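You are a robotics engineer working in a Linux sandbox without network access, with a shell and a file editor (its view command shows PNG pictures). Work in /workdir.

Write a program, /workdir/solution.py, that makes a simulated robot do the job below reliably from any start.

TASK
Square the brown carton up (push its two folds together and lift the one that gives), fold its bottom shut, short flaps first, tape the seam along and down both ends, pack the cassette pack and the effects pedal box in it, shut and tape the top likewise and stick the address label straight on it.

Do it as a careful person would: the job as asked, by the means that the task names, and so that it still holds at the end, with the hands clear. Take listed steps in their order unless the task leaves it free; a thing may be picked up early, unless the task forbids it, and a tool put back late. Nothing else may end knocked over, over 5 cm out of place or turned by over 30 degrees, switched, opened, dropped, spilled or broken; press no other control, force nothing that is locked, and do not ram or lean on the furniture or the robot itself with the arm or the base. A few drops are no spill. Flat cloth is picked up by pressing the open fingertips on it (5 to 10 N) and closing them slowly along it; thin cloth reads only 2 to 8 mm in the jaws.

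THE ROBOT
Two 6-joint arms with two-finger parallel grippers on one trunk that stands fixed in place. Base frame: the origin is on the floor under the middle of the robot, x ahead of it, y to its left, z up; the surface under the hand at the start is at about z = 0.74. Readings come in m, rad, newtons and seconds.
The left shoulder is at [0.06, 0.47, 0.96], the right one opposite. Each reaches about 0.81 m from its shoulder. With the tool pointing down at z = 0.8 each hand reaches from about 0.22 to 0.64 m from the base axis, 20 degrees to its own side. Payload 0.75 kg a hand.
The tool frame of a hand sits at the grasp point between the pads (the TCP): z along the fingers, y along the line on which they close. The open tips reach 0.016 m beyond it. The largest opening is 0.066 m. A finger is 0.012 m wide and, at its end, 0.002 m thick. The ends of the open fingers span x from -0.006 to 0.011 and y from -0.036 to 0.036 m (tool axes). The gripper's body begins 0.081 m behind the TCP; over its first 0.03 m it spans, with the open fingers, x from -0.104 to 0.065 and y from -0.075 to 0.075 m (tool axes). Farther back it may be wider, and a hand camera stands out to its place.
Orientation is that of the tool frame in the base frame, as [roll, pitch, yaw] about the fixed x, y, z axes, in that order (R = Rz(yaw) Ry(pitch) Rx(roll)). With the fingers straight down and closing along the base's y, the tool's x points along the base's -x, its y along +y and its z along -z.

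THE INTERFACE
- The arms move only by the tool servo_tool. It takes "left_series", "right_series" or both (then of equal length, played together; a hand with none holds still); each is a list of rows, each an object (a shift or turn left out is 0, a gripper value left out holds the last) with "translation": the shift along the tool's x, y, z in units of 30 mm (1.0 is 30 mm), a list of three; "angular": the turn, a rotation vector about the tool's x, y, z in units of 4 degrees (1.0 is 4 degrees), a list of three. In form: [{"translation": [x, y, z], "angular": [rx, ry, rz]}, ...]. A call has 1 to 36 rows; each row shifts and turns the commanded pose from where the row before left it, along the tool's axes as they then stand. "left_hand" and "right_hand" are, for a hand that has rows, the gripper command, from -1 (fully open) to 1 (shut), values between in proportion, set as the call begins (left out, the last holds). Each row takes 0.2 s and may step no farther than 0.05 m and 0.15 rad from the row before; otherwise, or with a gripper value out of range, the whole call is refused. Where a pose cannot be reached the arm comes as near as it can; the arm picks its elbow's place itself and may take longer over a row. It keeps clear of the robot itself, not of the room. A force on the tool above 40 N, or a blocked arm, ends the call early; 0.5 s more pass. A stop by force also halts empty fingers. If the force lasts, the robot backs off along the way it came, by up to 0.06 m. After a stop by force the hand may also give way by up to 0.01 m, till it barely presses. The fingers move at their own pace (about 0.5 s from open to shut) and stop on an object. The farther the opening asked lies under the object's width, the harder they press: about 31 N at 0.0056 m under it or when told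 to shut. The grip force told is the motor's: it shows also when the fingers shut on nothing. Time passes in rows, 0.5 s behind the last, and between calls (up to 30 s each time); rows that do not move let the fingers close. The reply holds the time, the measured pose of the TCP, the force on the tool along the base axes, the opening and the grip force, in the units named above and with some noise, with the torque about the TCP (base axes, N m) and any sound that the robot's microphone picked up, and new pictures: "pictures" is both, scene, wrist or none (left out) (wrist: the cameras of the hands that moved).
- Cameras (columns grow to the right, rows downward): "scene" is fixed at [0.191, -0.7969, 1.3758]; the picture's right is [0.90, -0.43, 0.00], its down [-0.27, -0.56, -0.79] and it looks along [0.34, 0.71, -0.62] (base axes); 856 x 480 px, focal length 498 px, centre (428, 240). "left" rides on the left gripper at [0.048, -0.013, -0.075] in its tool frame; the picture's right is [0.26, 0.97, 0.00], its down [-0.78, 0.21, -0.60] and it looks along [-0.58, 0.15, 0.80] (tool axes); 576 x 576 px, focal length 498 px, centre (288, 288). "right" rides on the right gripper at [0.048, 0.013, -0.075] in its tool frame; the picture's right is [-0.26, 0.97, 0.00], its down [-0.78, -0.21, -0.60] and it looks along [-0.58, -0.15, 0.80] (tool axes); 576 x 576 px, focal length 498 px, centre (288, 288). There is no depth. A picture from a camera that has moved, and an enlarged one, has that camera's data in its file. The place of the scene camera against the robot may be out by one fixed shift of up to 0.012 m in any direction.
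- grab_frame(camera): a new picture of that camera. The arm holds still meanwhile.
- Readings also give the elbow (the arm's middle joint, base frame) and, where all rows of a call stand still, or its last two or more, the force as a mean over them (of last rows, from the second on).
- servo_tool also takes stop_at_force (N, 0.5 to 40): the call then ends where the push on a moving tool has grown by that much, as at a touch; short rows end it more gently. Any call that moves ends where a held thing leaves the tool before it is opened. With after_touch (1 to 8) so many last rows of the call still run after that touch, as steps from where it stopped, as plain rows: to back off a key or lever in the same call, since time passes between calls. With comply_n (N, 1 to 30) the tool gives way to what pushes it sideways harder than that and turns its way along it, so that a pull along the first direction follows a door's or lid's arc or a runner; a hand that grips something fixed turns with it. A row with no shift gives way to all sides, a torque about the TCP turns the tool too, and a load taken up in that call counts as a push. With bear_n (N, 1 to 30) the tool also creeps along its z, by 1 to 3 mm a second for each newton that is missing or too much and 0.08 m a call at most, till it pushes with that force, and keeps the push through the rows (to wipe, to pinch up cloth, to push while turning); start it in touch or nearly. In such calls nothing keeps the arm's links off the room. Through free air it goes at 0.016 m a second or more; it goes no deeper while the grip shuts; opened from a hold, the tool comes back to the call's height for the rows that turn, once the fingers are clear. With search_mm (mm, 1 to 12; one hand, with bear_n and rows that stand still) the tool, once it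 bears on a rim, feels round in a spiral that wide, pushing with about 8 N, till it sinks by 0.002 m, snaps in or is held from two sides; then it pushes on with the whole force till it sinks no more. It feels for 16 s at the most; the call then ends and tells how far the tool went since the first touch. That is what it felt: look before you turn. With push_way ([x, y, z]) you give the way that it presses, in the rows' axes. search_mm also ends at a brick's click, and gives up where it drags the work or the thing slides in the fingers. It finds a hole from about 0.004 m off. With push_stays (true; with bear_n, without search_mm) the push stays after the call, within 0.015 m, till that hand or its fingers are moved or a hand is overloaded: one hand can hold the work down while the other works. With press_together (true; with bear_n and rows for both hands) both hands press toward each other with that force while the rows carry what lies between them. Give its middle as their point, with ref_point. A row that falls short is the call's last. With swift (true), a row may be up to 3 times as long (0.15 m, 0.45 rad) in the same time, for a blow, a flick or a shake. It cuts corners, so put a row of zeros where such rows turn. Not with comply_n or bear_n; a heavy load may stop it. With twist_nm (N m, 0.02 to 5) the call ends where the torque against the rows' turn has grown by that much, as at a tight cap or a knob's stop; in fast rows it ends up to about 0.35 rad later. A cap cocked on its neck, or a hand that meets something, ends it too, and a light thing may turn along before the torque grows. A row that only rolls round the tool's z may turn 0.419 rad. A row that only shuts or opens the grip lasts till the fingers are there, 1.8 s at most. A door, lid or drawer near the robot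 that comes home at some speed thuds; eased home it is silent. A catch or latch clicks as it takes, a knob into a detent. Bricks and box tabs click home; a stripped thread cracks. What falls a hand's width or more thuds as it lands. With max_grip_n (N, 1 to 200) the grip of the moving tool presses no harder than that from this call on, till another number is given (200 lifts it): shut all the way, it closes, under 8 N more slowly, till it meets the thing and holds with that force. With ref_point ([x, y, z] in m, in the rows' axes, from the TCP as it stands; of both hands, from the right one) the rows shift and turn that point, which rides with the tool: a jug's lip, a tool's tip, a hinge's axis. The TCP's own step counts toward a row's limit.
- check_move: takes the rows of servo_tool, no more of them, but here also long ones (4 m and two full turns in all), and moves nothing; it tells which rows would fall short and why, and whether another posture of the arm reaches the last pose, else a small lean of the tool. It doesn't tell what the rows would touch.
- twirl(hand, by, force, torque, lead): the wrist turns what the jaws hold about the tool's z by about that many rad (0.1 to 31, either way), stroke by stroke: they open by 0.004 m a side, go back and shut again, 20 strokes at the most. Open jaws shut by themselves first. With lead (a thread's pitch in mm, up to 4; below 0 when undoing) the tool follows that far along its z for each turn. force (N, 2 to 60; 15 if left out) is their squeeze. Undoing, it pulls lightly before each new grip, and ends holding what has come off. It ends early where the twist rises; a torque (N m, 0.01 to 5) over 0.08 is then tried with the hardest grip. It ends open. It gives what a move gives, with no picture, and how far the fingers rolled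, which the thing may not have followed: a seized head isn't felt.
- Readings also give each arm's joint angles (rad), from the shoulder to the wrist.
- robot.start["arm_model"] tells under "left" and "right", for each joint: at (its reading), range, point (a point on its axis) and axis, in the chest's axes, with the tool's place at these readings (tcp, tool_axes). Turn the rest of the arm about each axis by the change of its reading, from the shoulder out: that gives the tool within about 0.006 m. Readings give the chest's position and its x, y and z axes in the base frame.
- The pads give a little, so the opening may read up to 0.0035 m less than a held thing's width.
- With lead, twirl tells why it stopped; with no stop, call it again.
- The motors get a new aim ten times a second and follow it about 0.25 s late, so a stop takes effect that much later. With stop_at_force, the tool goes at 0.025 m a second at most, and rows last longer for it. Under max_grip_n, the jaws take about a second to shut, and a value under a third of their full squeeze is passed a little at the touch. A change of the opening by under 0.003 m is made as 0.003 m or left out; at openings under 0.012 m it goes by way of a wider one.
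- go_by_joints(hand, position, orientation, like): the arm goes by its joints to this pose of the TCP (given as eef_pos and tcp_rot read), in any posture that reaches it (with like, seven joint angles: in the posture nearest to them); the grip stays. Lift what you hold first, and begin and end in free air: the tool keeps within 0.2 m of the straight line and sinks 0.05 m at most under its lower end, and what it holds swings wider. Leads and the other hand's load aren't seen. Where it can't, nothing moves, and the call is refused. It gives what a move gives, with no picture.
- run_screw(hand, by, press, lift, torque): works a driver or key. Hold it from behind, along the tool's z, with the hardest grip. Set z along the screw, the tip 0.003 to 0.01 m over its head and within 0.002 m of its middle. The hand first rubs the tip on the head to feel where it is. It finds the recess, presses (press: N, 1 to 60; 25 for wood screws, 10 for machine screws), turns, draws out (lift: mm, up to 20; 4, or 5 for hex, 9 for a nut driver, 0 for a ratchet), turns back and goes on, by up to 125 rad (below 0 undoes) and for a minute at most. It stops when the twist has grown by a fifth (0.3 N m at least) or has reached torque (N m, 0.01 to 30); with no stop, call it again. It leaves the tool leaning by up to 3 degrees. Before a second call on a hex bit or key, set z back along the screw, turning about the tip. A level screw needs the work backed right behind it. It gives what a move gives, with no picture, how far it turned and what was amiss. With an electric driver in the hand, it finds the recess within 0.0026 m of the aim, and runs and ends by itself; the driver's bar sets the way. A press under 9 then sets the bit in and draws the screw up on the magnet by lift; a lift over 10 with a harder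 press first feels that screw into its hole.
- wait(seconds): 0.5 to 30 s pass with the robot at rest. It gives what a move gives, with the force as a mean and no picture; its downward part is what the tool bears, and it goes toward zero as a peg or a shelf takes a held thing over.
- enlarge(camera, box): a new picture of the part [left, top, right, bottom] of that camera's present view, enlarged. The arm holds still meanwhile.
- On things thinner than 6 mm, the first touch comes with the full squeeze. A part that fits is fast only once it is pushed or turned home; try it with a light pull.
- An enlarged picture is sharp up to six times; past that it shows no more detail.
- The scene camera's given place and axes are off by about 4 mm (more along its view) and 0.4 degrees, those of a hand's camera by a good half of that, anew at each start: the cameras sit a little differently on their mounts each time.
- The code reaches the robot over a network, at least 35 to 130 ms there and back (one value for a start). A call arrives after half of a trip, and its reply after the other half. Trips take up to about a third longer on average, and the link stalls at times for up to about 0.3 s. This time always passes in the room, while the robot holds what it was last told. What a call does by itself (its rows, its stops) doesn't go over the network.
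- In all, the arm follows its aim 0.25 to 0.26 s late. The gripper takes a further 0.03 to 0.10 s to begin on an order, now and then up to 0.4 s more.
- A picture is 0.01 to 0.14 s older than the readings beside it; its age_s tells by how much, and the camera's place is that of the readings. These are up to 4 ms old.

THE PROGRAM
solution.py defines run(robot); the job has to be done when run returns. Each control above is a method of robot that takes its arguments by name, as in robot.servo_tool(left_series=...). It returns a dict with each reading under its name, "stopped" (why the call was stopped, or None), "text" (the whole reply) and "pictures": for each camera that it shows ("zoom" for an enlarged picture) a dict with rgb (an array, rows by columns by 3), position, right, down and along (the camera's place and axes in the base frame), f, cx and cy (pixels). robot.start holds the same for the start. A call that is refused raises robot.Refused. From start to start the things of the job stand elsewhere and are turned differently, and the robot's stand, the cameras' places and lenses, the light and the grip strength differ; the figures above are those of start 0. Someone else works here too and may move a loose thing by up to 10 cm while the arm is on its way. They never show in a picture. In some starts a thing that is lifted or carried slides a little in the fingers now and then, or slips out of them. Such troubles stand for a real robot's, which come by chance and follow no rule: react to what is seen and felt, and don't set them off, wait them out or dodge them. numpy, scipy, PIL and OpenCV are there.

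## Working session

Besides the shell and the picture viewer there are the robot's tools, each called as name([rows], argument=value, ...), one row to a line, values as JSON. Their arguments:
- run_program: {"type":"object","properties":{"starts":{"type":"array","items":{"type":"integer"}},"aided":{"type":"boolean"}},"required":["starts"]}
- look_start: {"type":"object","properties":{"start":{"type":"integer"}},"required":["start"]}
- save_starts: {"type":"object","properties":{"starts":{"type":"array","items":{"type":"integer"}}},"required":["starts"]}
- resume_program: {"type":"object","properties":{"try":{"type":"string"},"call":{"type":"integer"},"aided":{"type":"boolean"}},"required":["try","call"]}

Start 0 reads:
time_s: 0.0
left_eef_pos: [0.3515, 0.0407, 1.0048]
left_tcp_rot: [3.129, -0.007, 3.14]
left_contact_force: [0.2, -0.3, -1.3]
left_torque: [0.01, -0.01, -0.01]
left_width: 0.0661
left_gripper_force: 0.0
left_joint angles: [0.974, 0.627, 0.0, 0.824, 0.0, 1.707, 0.972]
left_elbow: [0.1861, 0.2851, 1.168]
right_eef_pos: [0.3601, -0.2126, 0.9916]
right_tcp_rot: [-3.133, -0.009, -3.14]
right_contact_force: [0.1, -0.1, -0.1]
right_torque: [0.0, -0.01, -0.02]
right_width: 0.0661
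right_gripper_force: 0.1
right_joint angles: [0.71, 0.148, 0.0, 1.613, 0.0, 1.393, 0.707]
right_elbow: [0.1379, -0.403, 1.248]
chest position: [-0.0001, -0.0001, 0.9602]
chest axes: [[1.0, -0.0004, 0.0], [0.0004, 1.0, 0.0], [0.0, 0.0, 1.0]]
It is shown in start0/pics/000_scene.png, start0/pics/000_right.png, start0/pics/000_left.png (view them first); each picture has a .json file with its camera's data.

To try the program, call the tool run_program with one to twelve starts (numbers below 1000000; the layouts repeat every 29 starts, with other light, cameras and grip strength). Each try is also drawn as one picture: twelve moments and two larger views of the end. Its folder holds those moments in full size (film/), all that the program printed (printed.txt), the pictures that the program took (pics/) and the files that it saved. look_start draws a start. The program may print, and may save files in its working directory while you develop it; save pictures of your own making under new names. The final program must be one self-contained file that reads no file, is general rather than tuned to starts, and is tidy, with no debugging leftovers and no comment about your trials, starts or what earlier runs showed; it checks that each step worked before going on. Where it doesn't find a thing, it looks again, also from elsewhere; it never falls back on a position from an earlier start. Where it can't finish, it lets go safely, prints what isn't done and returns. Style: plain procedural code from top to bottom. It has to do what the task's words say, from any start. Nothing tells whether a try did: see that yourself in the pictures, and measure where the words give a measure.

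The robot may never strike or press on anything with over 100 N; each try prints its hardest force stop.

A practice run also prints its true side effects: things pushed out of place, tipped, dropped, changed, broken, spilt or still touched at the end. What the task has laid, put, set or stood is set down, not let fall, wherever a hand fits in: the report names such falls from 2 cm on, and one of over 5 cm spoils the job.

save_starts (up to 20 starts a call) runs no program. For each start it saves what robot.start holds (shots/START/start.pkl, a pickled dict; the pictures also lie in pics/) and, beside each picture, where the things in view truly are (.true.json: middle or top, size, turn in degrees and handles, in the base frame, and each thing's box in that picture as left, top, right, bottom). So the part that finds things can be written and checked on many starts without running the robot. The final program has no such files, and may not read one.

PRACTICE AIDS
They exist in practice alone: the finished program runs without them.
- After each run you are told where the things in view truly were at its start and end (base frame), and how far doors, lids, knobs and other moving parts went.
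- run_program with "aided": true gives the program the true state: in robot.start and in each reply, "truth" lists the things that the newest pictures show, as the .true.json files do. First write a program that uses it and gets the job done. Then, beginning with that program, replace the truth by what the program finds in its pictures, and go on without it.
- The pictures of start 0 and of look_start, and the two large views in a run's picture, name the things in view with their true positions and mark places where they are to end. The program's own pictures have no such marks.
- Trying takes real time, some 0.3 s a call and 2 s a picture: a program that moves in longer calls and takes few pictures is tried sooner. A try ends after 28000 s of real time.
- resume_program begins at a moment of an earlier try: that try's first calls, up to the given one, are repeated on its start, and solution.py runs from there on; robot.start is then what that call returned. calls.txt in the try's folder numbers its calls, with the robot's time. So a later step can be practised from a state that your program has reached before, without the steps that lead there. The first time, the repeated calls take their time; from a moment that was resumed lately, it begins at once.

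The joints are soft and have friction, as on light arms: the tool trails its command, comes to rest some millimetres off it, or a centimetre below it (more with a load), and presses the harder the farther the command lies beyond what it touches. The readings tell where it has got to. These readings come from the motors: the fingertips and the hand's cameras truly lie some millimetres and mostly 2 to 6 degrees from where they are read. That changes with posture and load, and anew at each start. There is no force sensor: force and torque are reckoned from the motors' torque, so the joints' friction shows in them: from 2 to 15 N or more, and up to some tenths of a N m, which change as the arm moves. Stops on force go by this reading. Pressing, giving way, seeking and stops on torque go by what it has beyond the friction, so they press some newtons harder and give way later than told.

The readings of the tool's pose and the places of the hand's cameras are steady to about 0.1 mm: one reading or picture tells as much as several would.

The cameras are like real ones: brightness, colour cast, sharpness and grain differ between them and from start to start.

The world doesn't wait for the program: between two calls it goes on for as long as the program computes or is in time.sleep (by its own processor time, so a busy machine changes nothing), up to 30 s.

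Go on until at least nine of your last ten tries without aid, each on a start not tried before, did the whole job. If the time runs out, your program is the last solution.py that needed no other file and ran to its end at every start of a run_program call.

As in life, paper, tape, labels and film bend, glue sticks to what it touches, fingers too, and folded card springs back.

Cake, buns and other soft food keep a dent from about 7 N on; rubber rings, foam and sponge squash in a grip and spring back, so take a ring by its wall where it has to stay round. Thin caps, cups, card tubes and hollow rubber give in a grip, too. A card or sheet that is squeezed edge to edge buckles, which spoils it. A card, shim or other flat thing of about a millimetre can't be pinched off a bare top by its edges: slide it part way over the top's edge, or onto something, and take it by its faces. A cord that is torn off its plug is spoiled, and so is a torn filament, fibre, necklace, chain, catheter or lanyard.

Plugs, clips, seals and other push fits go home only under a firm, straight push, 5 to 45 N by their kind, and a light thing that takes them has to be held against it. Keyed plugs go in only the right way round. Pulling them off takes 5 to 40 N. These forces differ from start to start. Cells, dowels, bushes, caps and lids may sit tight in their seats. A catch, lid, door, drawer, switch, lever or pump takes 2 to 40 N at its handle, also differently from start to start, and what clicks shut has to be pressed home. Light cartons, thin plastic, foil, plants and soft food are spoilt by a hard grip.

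```bash
cd /workdir; ls -laR . | head -50; cat start0/pics/*.json; nproc; free -g; python3 -c "import cv2, scipy, numpy; print(cv2.__version__, scipy.__version__, numpy.__version__)"; pip list 2>/dev/null
```

```text
.:
total 16
drwxr-xr-x  4 agent agent 4096 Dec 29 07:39 .
drwxr-xr-x 22 root  root  4096 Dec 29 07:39 ..
drwxr-xr-x  2 agent agent 4096 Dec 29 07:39 pics
drwxr-xr-x  3 agent agent 4096 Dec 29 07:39 start0

./pics:
total 8
drwxr-xr-x 2 agent agent 4096 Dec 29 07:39 .
drwxr-xr-x 4 agent agent 4096 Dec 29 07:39 ..

./start0:
total 12
drwxr-xr-x 3 agent agent 4096 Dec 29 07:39 .
drwxr-xr-x 4 agent agent 4096 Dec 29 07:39 ..
drwxr-xr-x 2 agent agent 4096 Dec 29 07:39 pics

./start0/pics:
total 1504
drwxr-xr-x 2 agent agent   4096 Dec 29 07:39 .
drwxr-xr-x 3 agent agent   4096 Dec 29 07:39 ..
-rw-r--r-- 1 agent agent    196 Jan  1  1970 000_left.json
-rw-r--r-- 1 agent agent 473388 Jan  1  1970 000_left.png
-rw-r--r-- 1 agent agent    198 Jan  1  1970 000_right.json
-rw-r--r-- 1 agent agent 469281 Jan  1  1970 000_right.png
-rw-r--r-- 1 agent agent    197 Jan  1  1970 000_scene.json
-rw-r--r-- 1 agent agent 570915 Jan  1  1970 000_scene.png
{"position": [0.3044, 0.0278, 1.0795], "right": [-0.2548, 0.9669, 0.0157], "down": [0.78, 0.1959, 0.5943], "along": [0.5715, 0.1637, -0.8041], "f": 497.5, "cx": 288.0, "cy": 288.0, "age_s": 0.086}{"position": [0.3129, -0.1988, 1.0672], "right": [0.2546, 0.967, -0.0083], "down": [0.7804, -0.2003, 0.5922], "along": [0.571, -0.1573, -0.8057], "f": 497.5, "cx": 288.0, "cy": 288.0, "age_s": 0.09}{"position": [0.191, -0.7969, 1.3758], "right": [0.9035, -0.4285, 0.0], "down": [-0.265, -0.5587, -0.7859], "along": [0.3368, 0.7101, -0.6184], "f": 497.9, "cx": 428.0, "cy": 240.0, "age_s": 0.107}2
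               total        used        free      shared  buff/cache   available
Mem:               3           0           3           0           0           3
Swap:              0           0           0
4.12.0 1.16.1 2.3.5
```

View /workdir/start0/pics/000_scene.png

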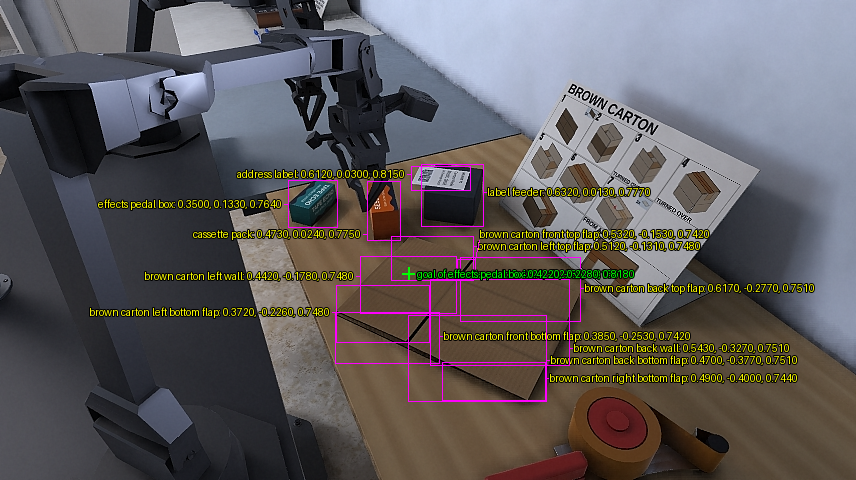

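View /workdir/start0/pics/000_left.png

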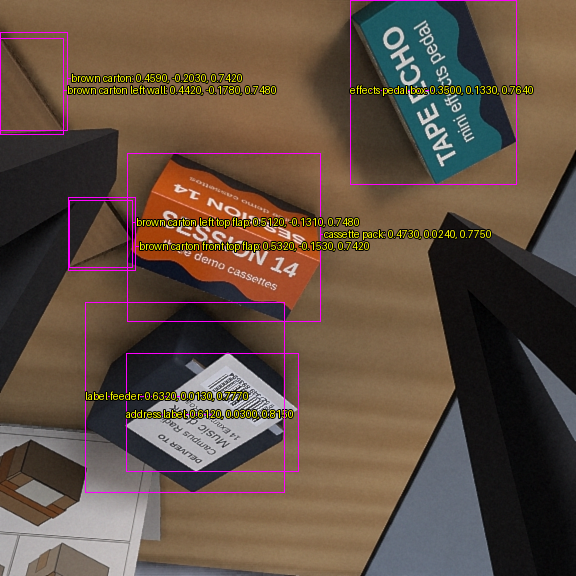

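View /workdir/start0/pics/000_right.png

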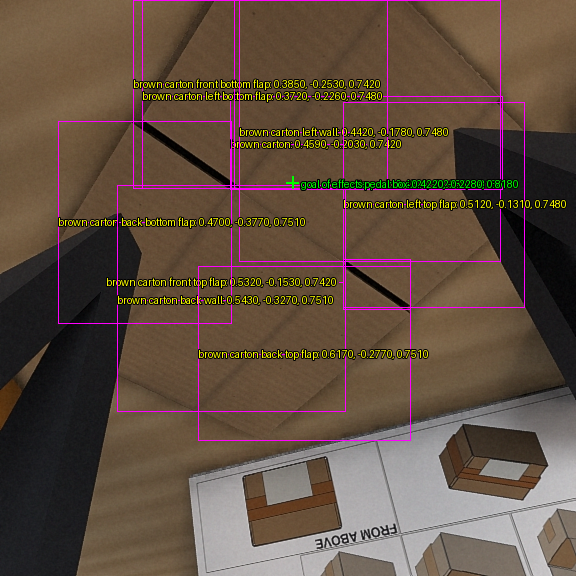

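save_starts(starts=[0,1,2,3,4,5,6,7,8,9,10,11])

```text
shots/0: start.pkl, pics/000_scene.true.json, pics/000_right.true.json, pics/000_left.true.json
shots/1: start.pkl, pics/000_scene.true.json, pics/000_right.true.json, pics/000_left.true.json
shots/2: start.pkl, pics/000_scene.true.json, pics/000_right.true.json, pics/000_left.true.json
shots/3: start.pkl, pics/000_scene.true.json, pics/000_right.true.json, pics/000_left.true.json
shots/4: start.pkl, pics/000_scene.true.json, pics/000_right.true.json, pics/000_left.true.json
shots/5: start.pkl, pics/000_scene.true.json, pics/000_right.true.json, pics/000_left.true.json
shots/6: start.pkl, pics/000_scene.true.json, pics/000_right.true.json, pics/000_left.true.json
shots/7: start.pkl, pics/000_scene.true.json, pics/000_right.true.json, pics/000_left.true.json
shots/8: start.pkl, pics/000_scene.true.json, pics/000_right.true.json, pics/000_left.true.json
shots/9: start.pkl, pics/000_scene.true.json, pics/000_right.true.json, pics/000_left.true.json
shots/10: start.pkl, pics/000_scene.true.json, pics/000_right.true.json, pics/000_left.true.json
shots/11: start.pkl, pics/000_scene.true.json, pics/000_right.true.json, pics/000_left.true.json
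```

look_start(start=1)

```text
time_s: 0.0
left_eef_pos: [0.3445, 0.0808, 1.036]
left_tcp_rot: [3.131, -0.011, 3.14]
left_contact_force: [-0.4, 0.3, -0.3]
left_torque: [-0.01, 0.0, 0.0]
left_width: 0.0661
left_gripper_force: 0.0
left_joint angles: [0.939, 0.461, 0.0, 0.997, 0.002, 1.698, 0.937]
left_elbow: [0.17, 0.319, 1.2019]
right_eef_pos: [0.38, -0.3371, 1.087]
right_tcp_rot: [-3.138, -0.007, -3.14]
right_contact_force: [-0.1, 0.0, 0.0]
right_torque: [-0.01, 0.0, 0.02]
right_width: 0.0661
right_gripper_force: 0.1
right_joint angles: [0.393, -0.035, 0.0, 1.524, 0.0, 1.662, 0.391]
right_elbow: [0.105, -0.451, 1.2621]
chest position: [-0.0001, 0.0001, 0.96]
chest axes: [[1.0, 0.0, 0.0], [0.0, 1.0, 0.0], [0.0, 0.0, 1.0]]
pictures: runs/002_start1/pics/000_scene.png, runs/002_start1/pics/000_right.png, runs/002_start1/pics/000_left.png
```

```bash
cd /workdir; ls -R shots/0; cat shots/0/pics/000_scene.true.json; echo; python3 -c "
import pickle
d=pickle.load(open('shots/0/start.pkl','rb'))
for k,v in d.items():
    if k!='pictures': print(k, v)
print(d['pictures']['scene'].keys())
"
```

```text
shots/0:
pics
start.pkl

shots/0/pics:
000_left.json
000_left.png
000_left.true.json
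000_right.json
000_right.png
000_right.true.json
000_scene.json
000_scene.png
000_scene.true.json
{"time_s": 0.0, "things": [{"name": "brown carton", "centre": [0.459, -0.203, 0.742], "size": [0.21, 0.101, 0.004], "yaw": -56.0, "tilt": 0, "foot_top_z": [0.74, 0.743]}, {"name": "cassette pack", "centre": [0.473, 0.024, 0.775], "size": [0.112, 0.054, 0.07], "yaw": 75.0, "tilt": 0, "foot_top_z": [0.74, 0.81], "box": [367, 181, 400, 240]}, {"name": "brown carton inside", "top": [0.422, -0.228, 0.818], "size": [0.198, 0.138], "yaw": -56.0}, {"name": "effects pedal box", "centre": [0.35, 0.133, 0.764], "size": [0.105, 0.052, 0.048], "yaw": -138.0, "tilt": 0, "foot_top_z": [0.74, 0.788], "box": [288, 180, 337, 227]}, {"name": "address label", "centre": [0.612, 0.03, 0.815], "size": [0.076, 0.114, 0.0], "yaw": -129.0, "tilt": 0, "foot_top_z": [0.814, 0.816], "box": [411, 166, 470, 190]}, {"name": "brown carton left bottom flap", "centre": [0.372, -0.226, 0.748], "handles": [[0.36, -0.263, 0.749]], "moves": "turns", "axis": [0.56, -0.83, 0.03], "pivot": [0.403, -0.205, 0.748], "now": 0.0, "shut_open": [90.0, 0.0], "box": [336, 285, 429, 342]}, {"name": "brown carton front bottom flap", "centre": [0.385, -0.253, 0.742], "handles": [[0.342, -0.242, 0.742]], "moves": "turns", "axis": [-0.56, 0.83, 0.0], "pivot": [0.417, -0.232, 0.742], "now": 0.0, "shut_open": [90.0, 0.0], "box": [335, 312, 439, 363]}, {"name": "brown carton left wall", "centre": [0.442, -0.178, 0.748], "moves": "turns", "axis": [-0.83, -0.56, 0.0], "pivot": [0.484, -0.24, 0.749], "now": 2.0, "shut_open": [90.0, 0.0], "box": [360, 256, 456, 313]}, {"name": "brown carton left top flap", "centre": [0.512, -0.131, 0.748], "handles": [[0.537, -0.114, 0.748]], "moves": "turns", "axis": [-0.56, 0.83, -0.03], "pivot": [0.481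, -0.152, 0.748], "now": 0.0, "shut_open": [90.0, 0.0], "box": [391, 236, 473, 280]}, {"name": "brown carton front top flap", "centre": [0.532, -0.153, 0.742], "handles": [[0.557, -0.137, 0.742]], "moves": "turns", "axis": [0.56, -0.83, 0.0], "pivot": [0.501, -0.175, 0.742], "now": 0.0, "shut_open": [90.0, 0.0], "box": [457, 259, 475, 279]}, {"name": "brown carton back bottom flap", "centre": [0.47, -0.377, 0.751], "handles": [[0.464, -0.422, 0.751]], "moves": "turns", "axis": [0.56, -0.83, 0.0], "pivot": [0.501, -0.356, 0.751], "now": 0.0, "shut_open": [90.0, 0.0], "box": [408, 315, 546, 401]}, {"name": "brown carton back wall", "centre": [0.543, -0.327, 0.751], "moves": "turns", "axis": [-0.83, -0.56, 0.0], "pivot": [0.602, -0.414, 0.749], "now": 178.0, "shut_open": [90.0, 0.0], "box": [430, 279, 569, 365]}, {"name": "brown carton right bottom flap", "centre": [0.49, -0.4, 0.744], "handles": [[0.452, -0.397, 0.744]], "moves": "turns", "axis": [-0.56, 0.83, -0.03], "pivot": [0.521, -0.378, 0.744], "now": -0.0, "shut_open": [90.0, 0.0], "box": [442, 362, 545, 400]}, {"name": "brown carton back top flap", "centre": [0.617, -0.277, 0.751], "handles": [[0.641, -0.261, 0.751]], "moves": "turns", "axis": [-0.56, 0.83, 0.0], "pivot": [0.585, -0.299, 0.751], "now": 0.0, "shut_open": [90.0, 0.0], "box": [460, 257, 580, 321]}, {"name": "label feeder", "centre": [0.632, 0.013, 0.777], "size": [0.12, 0.118, 0.075], "yaw": -129.0, "tilt": 0, "foot_top_z": [0.74, 0.815], "box": [421, 164, 483, 226]}]}
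stopped None
text time_s: 0.0
left_eef_pos: [0.3515, 0.0407, 1.0048]
left_tcp_rot: [3.129, -0.007, 3.14]
left_contact_force: [0.2, -0.3, -1.3]
left_torque: [0.01, -0.01, -0.01]
left_width: 0.0661
left_gripper_force: 0.0
left_joint angles: [0.974, 0.627, 0.0, 0.824, 0.0, 1.707, 0.972]
left_elbow: [0.1861, 0.2851, 1.168]
right_eef_pos: [0.3601, -0.2126, 0.9916]
right_tcp_rot: [-3.133, -0.009, -3.14]
right_contact_force: [0.1, -0.1, -0.1]
right_torque: [0.0, -0.01, -0.02]
right_width: 0.0661
right_gripper_force: 0.1
right_joint angles: [0.71, 0.148, 0.0, 1.613, 0.0, 1.393, 0.707]
right_elbow: [0.1379, -0.403, 1.248]
chest position: [-0.0001, -0.0001, 0.9602]
chest axes: [[1.0, -0.0004, 0.0], [0.0004, 1.0, 0.0], [0.0, 0.0, 1.0]]
time_s 0.0
left_eef_pos [0.3515, 0.0407, 1.0048]
left_tcp_rot [3.129, -0.007, 3.14]
left_contact_force [0.2, -0.3, -1.3]
left_torque [0.01, -0.01, -0.01]
left_width 0.0661
left_gripper_force 0.0
left_joint angles [0.974, 0.627, 0.0, 0.824, 0.0, 1.707, 0.972]
left_elbow [0.1861, 0.2851, 1.168]
right_eef_pos [0.3601, -0.2126, 0.9916]
right_tcp_rot [-3.133, -0.009, -3.14]
right_contact_force [0.1, -0.1, -0.1]
right_torque [0.0, -0.01, -0.02]
right_width 0.0661
right_gripper_force 0.1
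right_joint angles [0.71, 0.148, 0.0, 1.613, 0.0, 1.393, 0.707]
right_elbow [0.1379, -0.403, 1.248]
chest position [-0.0001, -0.0001, 0.9602]
chest axes [[1.0, -0.0004, 0.0], [0.0004, 1.0, 0.0], [0.0, 0.0, 1.0]]
arm_model {'left': {'at': [0.97442, 0.62622, 0.0, 0.8231, 0.0, 1.7078, 0.97232], 'range': [[-3.05433, 3.05433], [-1.81514, 1.22173], [0.0, 0.0], [0.03491, 3.10669], [-3.05433, 3.05433], [-1.8326, 2.19911], [-3.05433, 3.05433]], 'point': [[0.06, 0.47, -0.048], [0.06, 0.47, 0.0], [0.06, 0.47, 0.0], [0.1859, 0.2846, 0.2082], [0.2974, 0.1204, 0.2324], [0.3531, 0.0382, 0.2445], [0.3522, 0.0396, 0.1398]], 'axis': [[0.0, 0.0, -1.0], [0.8274, 0.5617, 0.0], [0.0, 0.0, 0.0], [0.8274, 0.5617, 0.0], [-0.5575, 0.8213, -0.1212], [0.8274, 0.5617, 0.0001], [0.0086, -0.0128, 0.9999]], 'slides': [False, False, False, False, False, False, False], 'tcp': [0.3515, 0.0408, 0.0448], 'tool_axes': [[-1.0, 0.0012, 0.0078], [0.0013, 0.9999, 0.0128], [-0.0078, 0.0128, -0.9999]]}, 'right': {'at': [0.70948, 0.14835, 0.0, 1.61234, -0.00052, 1.39312, 0.70738], 'range': [[-3.05433, 3.05433], [-1.81514, 1.22173], [0.0, 0.0], [0.03491, 3.10669], [-3.05433, 3.05433], [-1.8326, 2.19911], [-3.05433, 3.05433]], 'point': [[0.06, -0.47, -0.0481], [0.06, -0.47, 0.0], [0.06, -0.47, 0.0], [0.1383, -0.4028, 0.2879], [0.2873, -0.2748, 0.2502], [0.3618, -0.2108, 0.2313], [0.3609, -0.2117, 0.1266]], 'axis': [[0.0, 0.0, 1.0], [-0.6515, 0.7587, 0.0], [0.0, 0.0, 0.0], [-0.6515, 0.7587, 0.0], [0.745, 0.6398, -0.1887], [-0.6516, 0.7586, -0.0006], [-0.0088, -0.0083, -0.9999]], 'slides': [False, False, False, False, False, False, False], 'tcp': [0.3601, -0.2125, 0.0316], 'tool_axes': [[-1.0, -0.0014, 0.008], [-0.0015, 1.0, -0.0083], [-0.008, -0.0083, -0.9999]]}}
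dict_keys(['position', 'right', 'down', 'along', 'f', 'cx', 'cy', 'age_s', 'rgb'])
```

View /workdir/runs/002_start1/pics/000_scene.png

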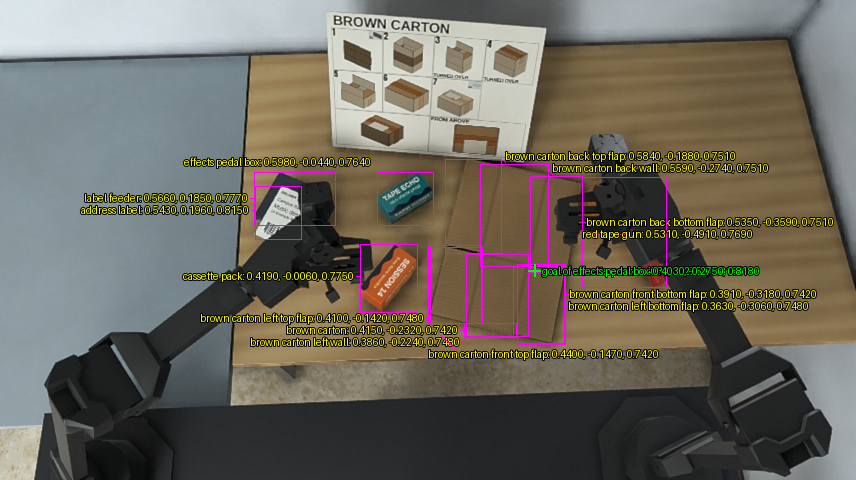

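save_starts(starts=[12,13,14,15,16,17,18,19,20,21,22,23,24,25,26,27,28])

```text
shots/12: start.pkl, pics/000_scene.true.json, pics/000_right.true.json, pics/000_left.true.json
shots/13: start.pkl, pics/000_scene.true.json, pics/000_right.true.json, pics/000_left.true.json
shots/14: start.pkl, pics/000_scene.true.json, pics/000_right.true.json, pics/000_left.true.json
shots/15: start.pkl, pics/000_scene.true.json, pics/000_right.true.json, pics/000_left.true.json
shots/16: start.pkl, pics/000_scene.true.json, pics/000_right.true.json, pics/000_left.true.json
shots/17: start.pkl, pics/000_scene.true.json, pics/000_right.true.json, pics/000_left.true.json
shots/18: start.pkl, pics/000_scene.true.json, pics/000_right.true.json, pics/000_left.true.json
shots/19: start.pkl, pics/000_scene.true.json, pics/000_right.true.json, pics/000_left.true.json
shots/20: start.pkl, pics/000_scene.true.json, pics/000_right.true.json, pics/000_left.true.json
shots/21: start.pkl, pics/000_scene.true.json, pics/000_right.true.json, pics/000_left.true.json
shots/22: start.pkl, pics/000_scene.true.json, pics/000_right.true.json, pics/000_left.true.json
shots/23: start.pkl, pics/000_scene.true.json, pics/000_right.true.json, pics/000_left.true.json
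shots/24: start.pkl, pics/000_scene.true.json, pics/000_right.true.json, pics/000_left.true.json
shots/25: start.pkl, pics/000_scene.true.json, pics/000_right.true.json, pics/000_left.true.json
shots/26: start.pkl, pics/000_scene.true.json, pics/000_right.true.json, pics/000_left.true.json
shots/27: start.pkl, pics/000_scene.true.json, pics/000_right.true.json, pics/000_left.true.json
shots/28: start.pkl, pics/000_scene.true.json, pics/000_right.true.json, pics/000_left.true.json
```

```bash
cd /workdir; mkdir -p tools view; cat > tools/mont.py <<'E'
import cv2, numpy as np, sys
def mont(ims, cols, w=None):
    if w: ims=[cv2.resize(i,(w,int(i.shape[0]*w/i.shape[1])),interpolation=cv2.INTER_AREA) for i in ims]
    H=max(i.shape[0] for i in ims); W=max(i.shape[1] for i in ims)
    rows=(len(ims)+cols-1)//cols
    out=np.zeros((rows*H,cols*W,3),np.uint8)
    for k,i in enumerate(ims):
        r,c=divmod(k,cols); out[r*H:r*H+i.shape[0],c*W:c*W+i.shape[1]]=i
    return out
if __name__=='__main__':
    out=sys.argv[1]; cols=int(sys.argv[2]); w=int(sys.argv[3])
    ims=[]
    for p in sys.argv[4:]:
        i=cv2.imread(p); cv2.putText(i,p[-28:],(5,20),0,0.6,(0,255,255),2); ims.append(i)
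    cv2.imwrite(out,mont(ims,cols,w or None))
E
python3 tools/mont.py view/a.png 3 640 $(for i in $(seq 0 11); do echo shots/$i/pics/000_scene.png; done)
python3 tools/mont.py view/b.png 3 640 $(for i in $(seq 12 28); do echo shots/$i/pics/000_scene.png; done)
python3 - <<'E'
import json,pickle,numpy as np
for s in range(29):
    T={}
    for c in ['scene','left','right']:
        for t in json.load(open(f'shots/{s}/pics/000_{c}.true.json'))['things']: T[t['name']]=t
    d=pickle.load(open(f'shots/{s}/start.pkl','rb'))
    p=d['pictures']['scene']
    print(s,'cam',p['position'],p['f'],p['rgb'].shape,'chest',d['chest position'],d['left_eef_pos'],d['right_eef_pos'])
    for n,t in T.items():
        if 'size' in t: print('    ',n,t.get('centre',t.get('top')),t['size'],t['yaw'],t.get('foot_top_z'))
E
```

```text
0 cam [ 0.191  -0.7969  1.3758] 497.9 (480, 856, 3) chest [-0.0001, -0.0001, 0.9602] [0.3515, 0.0407, 1.0048] [0.3601, -0.2126, 0.9916]
     brown carton [0.459, -0.203, 0.742] [0.21, 0.101, 0.004] -56.0 [0.74, 0.743]
     cassette pack [0.473, 0.024, 0.775] [0.112, 0.054, 0.07] 75.0 [0.74, 0.81]
     brown carton inside [0.422, -0.228, 0.818] [0.198, 0.138] -56.0 None
     effects pedal box [0.35, 0.133, 0.764] [0.105, 0.052, 0.048] -138.0 [0.74, 0.788]
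     address label [0.612, 0.03, 0.815] [0.076, 0.114, 0.0] -129.0 [0.814, 0.816]
     label feeder [0.632, 0.013, 0.777] [0.12, 0.118, 0.075] -129.0 [0.74, 0.815]
1 cam [ 0.0349 -0.0584  2.0396] 659.4 (480, 856, 3) chest [-0.0001, 0.0001, 0.96] [0.3445, 0.0808, 1.036] [0.38, -0.3371, 1.087]
     brown carton [0.415, -0.232, 0.742] [0.21, 0.101, 0.004] -16.0 [0.74, 0.743]
     cassette pack [0.419, -0.006, 0.775] [0.112, 0.054, 0.07] 141.0 [0.74, 0.81]
     brown carton inside [0.403, -0.275, 0.818] [0.198, 0.138] -16.0 None
     effects pedal box [0.598, -0.044, 0.764] [0.105, 0.052, 0.048] -58.0 [0.74, 0.788]
     address label [0.543, 0.196, 0.815] [0.076, 0.114, 0.0] -116.0 [0.814, 0.816]
     label feeder [0.566, 0.185, 0.777] [0.12, 0.118, 0.075] -116.0 [0.74, 0.815]
     red tape gun [0.531, -0.491, 0.769] [0.307, 0.125, 0.058] 15.0 [0.74, 0.798]
2 cam [0.3614 0.0252 1.7745] 503.7 (480, 856, 3) chest [-0.0, 0.0, 0.9601] [0.368, 0.1988, 1.0138] [0.3315, -0.1248, 1.0157]
     brown carton [0.49, -0.055, 0.742] [0.21, 0.101, 0.004] -90.0 [0.74, 0.743]
     cassette pack [0.506, 0.219, 0.775] [0.112, 0.054, 0.07] -127.0 [0.74, 0.81]
     brown carton inside [0.445, -0.055, 0.818] [0.198, 0.138] -90.0 None
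     effects pedal box [0.401, 0.102, 0.764] [0.105, 0.052, 0.048] 19.0 [0.74, 0.788]
     address label [0.62, 0.24, 0.815] [0.076, 0.114, 0.0] -90.0 [0.814, 0.816]
     label feeder [0.646, 0.24, 0.777] [0.12, 0.118, 0.075] -90.0 [0.74, 0.815]
3 cam [0.2103 0.3544 1.9112] 648.4 (480, 856, 3) chest [-0.0001, 0.0001, 0.9601] [0.3501, 0.6907, 1.0481] [0.3629, -0.2076, 0.9979]
     brown carton [0.486, -0.189, 0.742] [0.21, 0.101, 0.004] -100.0 [0.74, 0.743]
     cassette pack [0.479, 0.197, 0.775] [0.112, 0.054, 0.07] 116.0 [0.74, 0.81]
     brown carton inside [0.442, -0.181, 0.818] [0.198, 0.138] -100.0 None
     effects pedal box [0.513, 0.035, 0.764] [0.105, 0.052, 0.048] -55.0 [0.74, 0.788]
     address label [0.643, 0.169, 0.815] [0.076, 0.114, 0.0] -111.0 [0.814, 0.816]
     carton leaflet [0.756, -0.179, 0.873] [0.42, 0.193, 0.265] -105.0 [0.74, 1.005]
4 cam [ 0.0984 -0.1276  1.7365] 566.6 (480, 856, 3) chest [-0.0001, 0.0, 0.96] [0.3784, 0.178, 1.0002] [0.3627, -0.2089, 1.0392]
     cassette pack [0.43, 0.088, 0.775] [0.112, 0.054, 0.07] -136.0 [0.74, 0.81]
     brown carton inside [0.384, -0.128, 0.818] [0.198, 0.138] -103.0 None
     effects pedal box [0.428, 0.238, 0.764] [0.105, 0.052, 0.048] -176.0 [0.74, 0.788]
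     address label [0.633, 0.138, 0.815] [0.076, 0.114, 0.0] -89.0 [0.814, 0.816]
     label feeder [0.659, 0.139, 0.777] [0.12, 0.118, 0.075] -89.0 [0.74, 0.815]
     red tape gun [0.528, -0.497, 0.769] [0.307, 0.125, 0.058] 36.0 [0.74, 0.798]
5 cam [0.2762 0.0939 1.7705] 507.8 (480, 856, 3) chest [-0.0001, 0.0, 0.96] [0.27, 0.1065, 1.0609] [0.366, -0.2024, 1.0443]
     brown carton [0.464, -0.137, 0.742] [0.21, 0.101, 0.004] -59.0 [0.74, 0.743]
     cassette pack [0.423, 0.248, 0.775] [0.112, 0.054, 0.07] -107.0 [0.74, 0.81]
     brown carton inside [0.426, -0.16, 0.818] [0.198, 0.138] -59.0 None
     effects pedal box [0.457, 0.085, 0.764] [0.105, 0.052, 0.048] 73.0 [0.74, 0.788]
     address label [0.646, 0.123, 0.815] [0.076, 0.114, 0.0] -124.0 [0.814, 0.816]
     red tape gun [0.546, -0.461, 0.769] [0.307, 0.125, 0.058] 34.0 [0.74, 0.798]
6 cam [ 0.2941 -0.2517  1.7782] 537.4 (480, 856, 3) chest [-0.0001, 0.0001, 0.9601] [0.3423, 0.0901, 1.0147] [0.3253, -0.1408, 1.0586]
     brown carton [0.44, -0.155, 0.742] [0.21, 0.101, 0.004] -90.0 [0.74, 0.743]
     cassette pack [0.44, 0.187, 0.775] [0.112, 0.054, 0.07] -109.0 [0.74, 0.81]
     brown carton inside [0.395, -0.155, 0.818] [0.198, 0.138] -90.0 None
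     effects pedal box [0.302, 0.141, 0.764] [0.105, 0.052, 0.048] 91.0 [0.74, 0.788]
     address label [0.57, 0.14, 0.815] [0.076, 0.114, 0.0] -90.0 [0.814, 0.816]
     label feeder [0.596, 0.14, 0.777] [0.12, 0.118, 0.075] -90.0 [0.74, 0.815]
7 cam [0.3631 0.13   1.7371] 553.1 (480, 856, 3) chest [0.0001, -0.0001, 0.9599] [0.3458, 0.0761, 0.9684] [0.3695, -0.1966, 1.0334]
     brown carton [0.509, -0.198, 0.742] [0.21, 0.101, 0.004] -104.0 [0.74, 0.743]
     cassette pack [0.522, 0.116, 0.775] [0.112, 0.054, 0.07] 99.0 [0.74, 0.81]
     brown carton inside [0.465, -0.188, 0.818] [0.198, 0.138] -104.0 None
     effects pedal box [0.412, 0.169, 0.764] [0.105, 0.052, 0.048] 93.0 [0.74, 0.788]
     address label [0.652, 0.161, 0.815] [0.076, 0.114, 0.0] -115.0 [0.814, 0.816]
     label feeder [0.676, 0.15, 0.777] [0.12, 0.118, 0.075] -115.0 [0.74, 0.815]
8 cam [ 0.2186 -0.0504  1.8211] 474.1 (480, 856, 3) chest [0.0001, 0.0001, 0.96] [0.2645, 0.1197, 1.0885] [0.3803, -0.2401, 0.9976]
     brown carton [0.371, -0.123, 0.742] [0.21, 0.101, 0.004] -81.0 [0.74, 0.743]
     cassette pack [0.369, 0.166, 0.775] [0.112, 0.054, 0.07] -6.0 [0.74, 0.81]
     brown carton inside [0.327, -0.131, 0.818] [0.198, 0.138] -81.0 None
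     effects pedal box [0.447, 0.066, 0.764] [0.105, 0.052, 0.048] 152.0 [0.74, 0.788]
     address label [0.631, 0.093, 0.815] [0.076, 0.114, 0.0] -85.0 [0.814, 0.816]
     red tape gun [0.493, -0.558, 0.769] [0.307, 0.125, 0.058] -7.0 [0.74, 0.798]
9 cam [ 0.265  -0.0371  1.7543] 546.2 (480, 856, 3) chest [-0.0004, -0.0, 0.96] [0.3638, 0.2062, 1.0514] [0.3937, -0.1404, 0.9682]
     brown carton [0.49, -0.055, 0.742] [0.21, 0.101, 0.004] -90.0 [0.74, 0.743]
     cassette pack [0.548, 0.108, 0.775] [0.112, 0.054, 0.07] 164.0 [0.74, 0.81]
     brown carton inside [0.445, -0.055, 0.818] [0.198, 0.138] -90.0 None
     effects pedal box [0.387, 0.18, 0.764] [0.105, 0.052, 0.048] -94.0 [0.74, 0.788]
     address label [0.62, 0.24, 0.815] [0.076, 0.114, 0.0] -90.0 [0.814, 0.816]
     label feeder [0.646, 0.24, 0.777] [0.12, 0.118, 0.075] -90.0 [0.74, 0.815]
     red tape gun [0.529, -0.486, 0.769] [0.307, 0.125, 0.058] 10.0 [0.74, 0.798]
10 cam [0.279  0.0609 1.7204] 482.4 (480, 856, 3) chest [-0.0002, 0.0002, 0.9599] [0.3468, 0.0706, 1.0113] [0.3593, -0.2145, 1.0191]
     brown carton [0.513, -0.158, 0.742] [0.21, 0.101, 0.004] -105.0 [0.74, 0.743]
     cassette pack [0.523, 0.018, 0.775] [0.112, 0.054, 0.07] 8.0 [0.74, 0.81]
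     brown carton inside [0.469, -0.146, 0.818] [0.198, 0.138] -105.0 None
     effects pedal box [0.352, 0.065, 0.764] [0.105, 0.052, 0.048] -62.0 [0.74, 0.788]
     address label [0.511, 0.137, 0.815] [0.076, 0.114, 0.0] -55.0 [0.814, 0.816]
     label feeder [0.532, 0.152, 0.777] [0.12, 0.118, 0.075] -55.0 [0.74, 0.815]
11 cam [ 0.3744 -0.1482  1.775 ] 467.3 (480, 856, 3) chest [-0.0001, -0.0001, 0.9599] [0.3741, 0.187, 1.0046] [0.3413, -0.0929, 1.0192]
     brown carton [0.488, -0.128, 0.742] [0.21, 0.101, 0.004] -95.0 [0.74, 0.743]
     cassette pack [0.454, 0.301, 0.775] [0.112, 0.054, 0.07] -125.0 [0.74, 0.81]
     brown carton inside [0.443, -0.125, 0.818] [0.198, 0.138] -95.0 None
     effects pedal box [0.369, 0.112, 0.764] [0.105, 0.052, 0.048] -106.0 [0.74, 0.788]
     address label [0.62, 0.24, 0.815] [0.076, 0.114, 0.0] -90.0 [0.814, 0.816]
     label feeder [0.646, 0.24, 0.777] [0.12, 0.118, 0.075] -90.0 [0.74, 0.815]
12 cam [ 0.2659 -0.3576  1.7074] 471.7 (480, 856, 3) chest [-0.0, 0.0, 0.9601] [0.3719, 0.1906, 1.0169] [0.2625, -0.1227, 1.0828]
     brown carton [0.419, -0.112, 0.742] [0.21, 0.101, 0.004] -75.0 [0.74, 0.743]
     cassette pack [0.459, 0.176, 0.775] [0.112, 0.054, 0.07] 92.0 [0.74, 0.81]
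     brown carton inside [0.376, -0.124, 0.818] [0.198, 0.138] -75.0 None
     effects pedal box [0.334, 0.178, 0.764] [0.105, 0.052, 0.048] -115.0 [0.74, 0.788]
     address label [0.615, 0.141, 0.815] [0.076, 0.114, 0.0] -105.0 [0.814, 0.816]
     label feeder [0.64, 0.134, 0.777] [0.12, 0.118, 0.075] -105.0 [0.74, 0.815]
13 cam [ 0.1214 -0.1478  1.7702] 563.8 (480, 856, 3) chest [0.0001, -0.0, 0.96] [0.3409, 0.0966, 1.0149] [0.3528, -0.2256, 1.0669]
     brown carton [0.345, -0.143, 0.742] [0.21, 0.101, 0.004] -95.0 [0.74, 0.743]
     cassette pack [0.518, 0.017, 0.775] [0.112, 0.054, 0.07] -8.0 [0.74, 0.81]
     brown carton inside [0.301, -0.14, 0.818] [0.198, 0.138] -95.0 None
     effects pedal box [0.327, 0.18, 0.764] [0.105, 0.052, 0.048] -27.0 [0.74, 0.788]
     address label [0.47, 0.14, 0.815] [0.076, 0.114, 0.0] -90.0 [0.814, 0.816]
     label feeder [0.496, 0.14, 0.777] [0.12, 0.118, 0.075] -90.0 [0.74, 0.815]
     carton leaflet [0.734, -0.23, 0.873] [0.42, 0.193, 0.265] -90.0 [0.74, 1.005]
14 cam [ 0.2702 -0.2615  1.7228] 492.2 (480, 856, 3) chest [-0.0, 0.0, 0.96] [0.3224, 0.1467, 1.0067] [0.2726, -0.1003, 1.0865]
     brown carton [0.477, -0.092, 0.742] [0.21, 0.101, 0.004] -75.0 [0.74, 0.743]
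     cassette pack [0.501, 0.118, 0.775] [0.112, 0.054, 0.07] 12.0 [0.74, 0.81]
     brown carton inside [0.434, -0.104, 0.818] [0.198, 0.138] -75.0 None
     effects pedal box [0.395, 0.27, 0.764] [0.105, 0.052, 0.048] -113.0 [0.74, 0.788]
     address label [0.573, 0.306, 0.815] [0.076, 0.114, 0.0] -98.0 [0.814, 0.816]
     label feeder [0.599, 0.302, 0.777] [0.12, 0.118, 0.075] -98.0 [0.74, 0.815]
15 cam [0.4099 0.1742 1.7244] 503.1 (480, 856, 3) chest [-0.0, -0.0, 0.9599] [0.326, 0.1395, 1.0533] [0.3325, -0.1214, 1.0353]
     brown carton [0.484, -0.125, 0.742] [0.21, 0.101, 0.004] -107.0 [0.74, 0.743]
     cassette pack [0.422, 0.132, 0.775] [0.112, 0.054, 0.07] 36.0 [0.74, 0.81]
     brown carton inside [0.441, -0.111, 0.818] [0.198, 0.138] -107.0 None
     effects pedal box [0.573, 0.079, 0.764] [0.105, 0.052, 0.048] 13.0 [0.74, 0.788]
     address label [0.58, 0.199, 0.815] [0.076, 0.114, 0.0] -76.0 [0.814, 0.816]
     label feeder [0.605, 0.205, 0.777] [0.12, 0.118, 0.075] -76.0 [0.74, 0.815]
16 cam [ 0.2935 -0.2124  1.7324] 538.6 (480, 856, 3) chest [0.0, 0.0, 0.9601] [0.3266, 0.1361, 1.0185] [0.3243, -0.1432, 1.0659]
     brown carton [0.531, -0.17, 0.742] [0.21, 0.101, 0.004] -121.0 [0.74, 0.743]
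     cassette pack [0.603, 0.186, 0.775] [0.112, 0.054, 0.07] -106.0 [0.74, 0.81]
     brown carton inside [0.493, -0.147, 0.818] [0.198, 0.138] -121.0 None
     effects pedal box [0.376, 0.123, 0.764] [0.105, 0.052, 0.048] 49.0 [0.74, 0.788]
     address label [0.509, 0.039, 0.815] [0.076, 0.114, 0.0] -99.0 [0.814, 0.816]
     label feeder [0.535, 0.035, 0.777] [0.12, 0.118, 0.075] -99.0 [0.74, 0.815]
17 cam [ 0.2042 -0.1777  1.7169] 564.0 (480, 856, 3) chest [0.0001, 0.0, 0.96] [0.3264, 0.1397, 1.0594] [0.27, -0.1059, 1.0688]
     brown carton [0.488, -0.139, 0.742] [0.21, 0.101, 0.004] -76.0 [0.74, 0.743]
     cassette pack [0.453, 0.076, 0.775] [0.112, 0.054, 0.07] 74.0 [0.74, 0.81]
     brown carton inside [0.445, -0.15, 0.818] [0.198, 0.138] -76.0 None
     effects pedal box [0.35, 0.118, 0.764] [0.105, 0.052, 0.048] 87.0 [0.74, 0.788]
     address label [0.456, 0.247, 0.815] [0.076, 0.114, 0.0] -87.0 [0.814, 0.816]
     label feeder [0.482, 0.248, 0.777] [0.12, 0.118, 0.075] -87.0 [0.74, 0.815]
18 cam [0.0767 0.06   1.7734] 558.7 (480, 856, 3) chest [0.0001, -0.0, 0.9598] [0.3346, 0.1168, 1.0394] [0.3982, -0.201, 0.9985]
     brown carton [0.398, -0.156, 0.742] [0.21, 0.101, 0.004] -87.0 [0.74, 0.743]
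     cassette pack [0.405, 0.07, 0.775] [0.112, 0.054, 0.07] -31.0 [0.74, 0.81]
     brown carton inside [0.354, -0.159, 0.818] [0.198, 0.138] -87.0 None
     effects pedal box [0.547, 0.268, 0.764] [0.105, 0.052, 0.048] 49.0 [0.74, 0.788]
     address label [0.642, 0.114, 0.815] [0.076, 0.114, 0.0] -76.0 [0.814, 0.816]
     red tape gun [0.559, -0.506, 0.769] [0.307, 0.125, 0.058] 1.0 [0.74, 0.798]
     label feeder [0.668, 0.12, 0.777] [0.12, 0.118, 0.075] -76.0 [0.74, 0.815]
19 cam [0.3723 0.1747 1.6902] 542.7 (480, 856, 3) chest [-0.0001, -0.0001, 0.96] [0.2679, 0.1118, 1.0791] [0.329, -0.1314, 1.0315]
     cassette pack [0.486, 0.146, 0.775] [0.112, 0.054, 0.07] 89.0 [0.74, 0.81]
     brown carton inside [0.517, -0.113, 0.818] [0.198, 0.138] -141.0 None
     effects pedal box [0.383, 0.105, 0.764] [0.105, 0.052, 0.048] 34.0 [0.74, 0.788]
     address label [0.633, 0.146, 0.815] [0.076, 0.114, 0.0] -117.0 [0.814, 0.816]
20 cam [-0.1214  0.4244  1.4561] 652.3 (480, 856, 3) chest [-0.0001, 0.0001, 0.96] [0.3263, 0.1384, 1.0053] [0.3538, -0.2232, 1.0465]
     brown carton [0.41, -0.121, 0.742] [0.21, 0.101, 0.004] -75.0 [0.74, 0.743]
     cassette pack [0.416, 0.067, 0.775] [0.112, 0.054, 0.07] -4.0 [0.74, 0.81]
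     brown carton inside [0.367, -0.133, 0.818] [0.198, 0.138] -75.0 None
     effects pedal box [0.382, 0.193, 0.764] [0.105, 0.052, 0.048] 47.0 [0.74, 0.788]
     address label [0.561, 0.03, 0.815] [0.076, 0.114, 0.0] -85.0 [0.814, 0.816]
     label feeder [0.586, 0.032, 0.777] [0.12, 0.118, 0.075] -85.0 [0.74, 0.815]
     red tape gun [0.43, -0.551, 0.769] [0.307, 0.125, 0.058] 8.0 [0.74, 0.798]
     carton leaflet [0.736, -0.296, 0.873] [0.42, 0.193, 0.265] -82.0 [0.74, 1.005]
21 cam [0.2418 0.5168 1.5766] 553.2 (480, 856, 3) chest [-0.0002, 0.0002, 0.9599] [0.2685, 0.1103, 1.0748] [0.3726, -0.1902, 1.0208]
     brown carton [0.475, -0.126, 0.742] [0.21, 0.101, 0.004] -76.0 [0.74, 0.743]
     cassette pack [0.307, 0.244, 0.775] [0.112, 0.054, 0.07] 98.0 [0.74, 0.81]
     brown carton inside [0.432, -0.137, 0.818] [0.198, 0.138] -76.0 None
     effects pedal box [0.383, 0.105, 0.764] [0.105, 0.052, 0.048] -123.0 [0.74, 0.788]
     address label [0.567, 0.071, 0.815] [0.076, 0.114, 0.0] -70.0 [0.814, 0.816]
     label feeder [0.591, 0.081, 0.777] [0.12, 0.118, 0.075] -70.0 [0.74, 0.815]
22 cam [ 0.1717 -0.4282  2.0377] 659.4 (480, 856, 3) chest [0.0001, -0.0, 0.96] [0.3326, 0.1215, 1.0195] [0.3112, -0.1683, 1.068]
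     brown carton [0.477, -0.153, 0.742] [0.21, 0.101, 0.004] -80.0 [0.74, 0.743]
     cassette pack [0.455, 0.227, 0.775] [0.112, 0.054, 0.07] -105.0 [0.74, 0.81]
     brown carton inside [0.433, -0.161, 0.818] [0.198, 0.138] -80.0 None
     effects pedal box [0.401, 0.07, 0.764] [0.105, 0.052, 0.048] -64.0 [0.74, 0.788]
     address label [0.518, 0.068, 0.815] [0.076, 0.114, 0.0] -76.0 [0.814, 0.816]
     label feeder [0.544, 0.074, 0.777] [0.12, 0.118, 0.075] -76.0 [0.74, 0.815]
23 cam [-0.0256 -0.168   2.0555] 659.4 (480, 856, 3) chest [-0.0001, 0.0001, 0.9599] [0.3345, 0.1162, 1.0337] [0.33, -0.1294, 0.9937]
     cassette pack [0.39, 0.178, 0.775] [0.112, 0.054, 0.07] 175.0 [0.74, 0.81]
     brown carton inside [0.327, -0.143, 0.818] [0.198, 0.138] -52.0 None
     effects pedal box [0.27, 0.206, 0.764] [0.105, 0.052, 0.048] -101.0 [0.74, 0.788]
     address label [0.601, 0.157, 0.815] [0.076, 0.114, 0.0] -87.0 [0.814, 0.816]
     label feeder [0.627, 0.158, 0.777] [0.12, 0.118, 0.075] -87.0 [0.74, 0.815]
24 cam [ 0.2531 -0.1132  1.7612] 589.9 (480, 856, 3) chest [-0.0, 0.0001, 0.9601] [0.3167, 0.1601, 1.0567] [0.3203, -0.1516, 1.0329]
     brown carton [0.444, -0.12, 0.742] [0.21, 0.101, 0.004] -110.0 [0.74, 0.743]
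     cassette pack [0.402, 0.09, 0.775] [0.112, 0.054, 0.07] -102.0 [0.74, 0.81]
     brown carton inside [0.402, -0.105, 0.818] [0.198, 0.138] -110.0 None
     effects pedal box [0.295, 0.147, 0.764] [0.105, 0.052, 0.048] -82.0 [0.74, 0.788]
     address label [0.52, 0.14, 0.815] [0.076, 0.114, 0.0] -90.0 [0.814, 0.816]
     label feeder [0.546, 0.14, 0.777] [0.12, 0.118, 0.075] -90.0 [0.74, 0.815]
25 cam [0.3796 0.1417 1.7135] 654.9 (480, 856, 3) chest [0.0001, -0.0001, 0.9601] [0.3345, 0.1166, 1.0429] [0.337, -0.248, 1.0186]
     brown carton [0.575, -0.219, 0.742] [0.21, 0.101, 0.004] -120.0 [0.74, 0.743]
     cassette pack [0.599, -0.038, 0.775] [0.112, 0.054, 0.07] -5.0 [0.74, 0.81]
     brown carton inside [0.536, -0.197, 0.818] [0.198, 0.138] -120.0 None
     effects pedal box [0.486, 0.102, 0.764] [0.105, 0.052, 0.048] 112.0 [0.74, 0.788]
     address label [0.584, 0.134, 0.815] [0.076, 0.114, 0.0] -95.0 [0.814, 0.816]
     label feeder [0.61, 0.131, 0.777] [0.12, 0.118, 0.075] -95.0 [0.74, 0.815]
26 cam [0.2251 0.0527 1.7659] 556.9 (480, 856, 3) chest [-0.0001, 0.0, 0.96] [0.27, 0.1063, 1.0741] [0.2762, -0.0888, 1.0645]
     brown carton [0.471, -0.112, 0.742] [0.21, 0.101, 0.004] -90.0 [0.74, 0.743]
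     cassette pack [0.429, 0.07, 0.775] [0.112, 0.054, 0.07] 122.0 [0.74, 0.81]
     brown carton inside [0.426, -0.112, 0.818] [0.198, 0.138] -90.0 None
     effects pedal box [0.403, 0.22, 0.764] [0.105, 0.052, 0.048] -88.0 [0.74, 0.788]
     address label [0.635, 0.229, 0.815] [0.076, 0.114, 0.0] -64.0 [0.814, 0.816]
27 cam [0.3059 0.1308 1.7202] 550.6 (480, 856, 3) chest [-0.0001, 0.0001, 0.9599] [0.3349, 0.1143, 1.0142] [0.3858, -0.161, 0.9678]
     brown carton [0.474, -0.115, 0.742] [0.21, 0.101, 0.004] -100.0 [0.74, 0.743]
     cassette pack [0.506, 0.063, 0.775] [0.112, 0.054, 0.07] 27.0 [0.74, 0.81]
     brown carton inside [0.43, -0.107, 0.818] [0.198, 0.138] -100.0 None
     effects pedal box [0.347, 0.105, 0.764] [0.105, 0.052, 0.048] 43.0 [0.74, 0.788]
     address label [0.573, 0.218, 0.815] [0.076, 0.114, 0.0] -105.0 [0.814, 0.816]
     label feeder [0.598, 0.211, 0.777] [0.12, 0.118, 0.075] -105.0 [0.74, 0.815]
     carton leaflet [0.76, -0.114, 0.873] [0.42, 0.193, 0.265] -106.0 [0.74, 1.005]
     red tape gun [0.475, -0.539, 0.769] [0.307, 0.125, 0.058] 9.0 [0.74, 0.798]
28 cam [0.0636 0.0323 1.7596] 532.0 (480, 856, 3) chest [-0.0001, -0.0001, 0.9602] [0.4082, 0.2105, 1.0055] [0.3164, -0.1599, 1.0975]
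     cassette pack [0.552, -0.005, 0.775] [0.112, 0.054, 0.07] 3.0 [0.74, 0.81]
     brown carton inside [0.291, -0.081, 0.818] [0.198, 0.138] -74.0 None
     effects pedal box [0.357, 0.142, 0.764] [0.105, 0.052, 0.048] -9.0 [0.74, 0.788]
     address label [0.528, 0.163, 0.815] [0.076, 0.114, 0.0] -96.0 [0.814, 0.816]
     label feeder [0.554, 0.16, 0.777] [0.12, 0.118, 0.075] -96.0 [0.74, 0.815]
```

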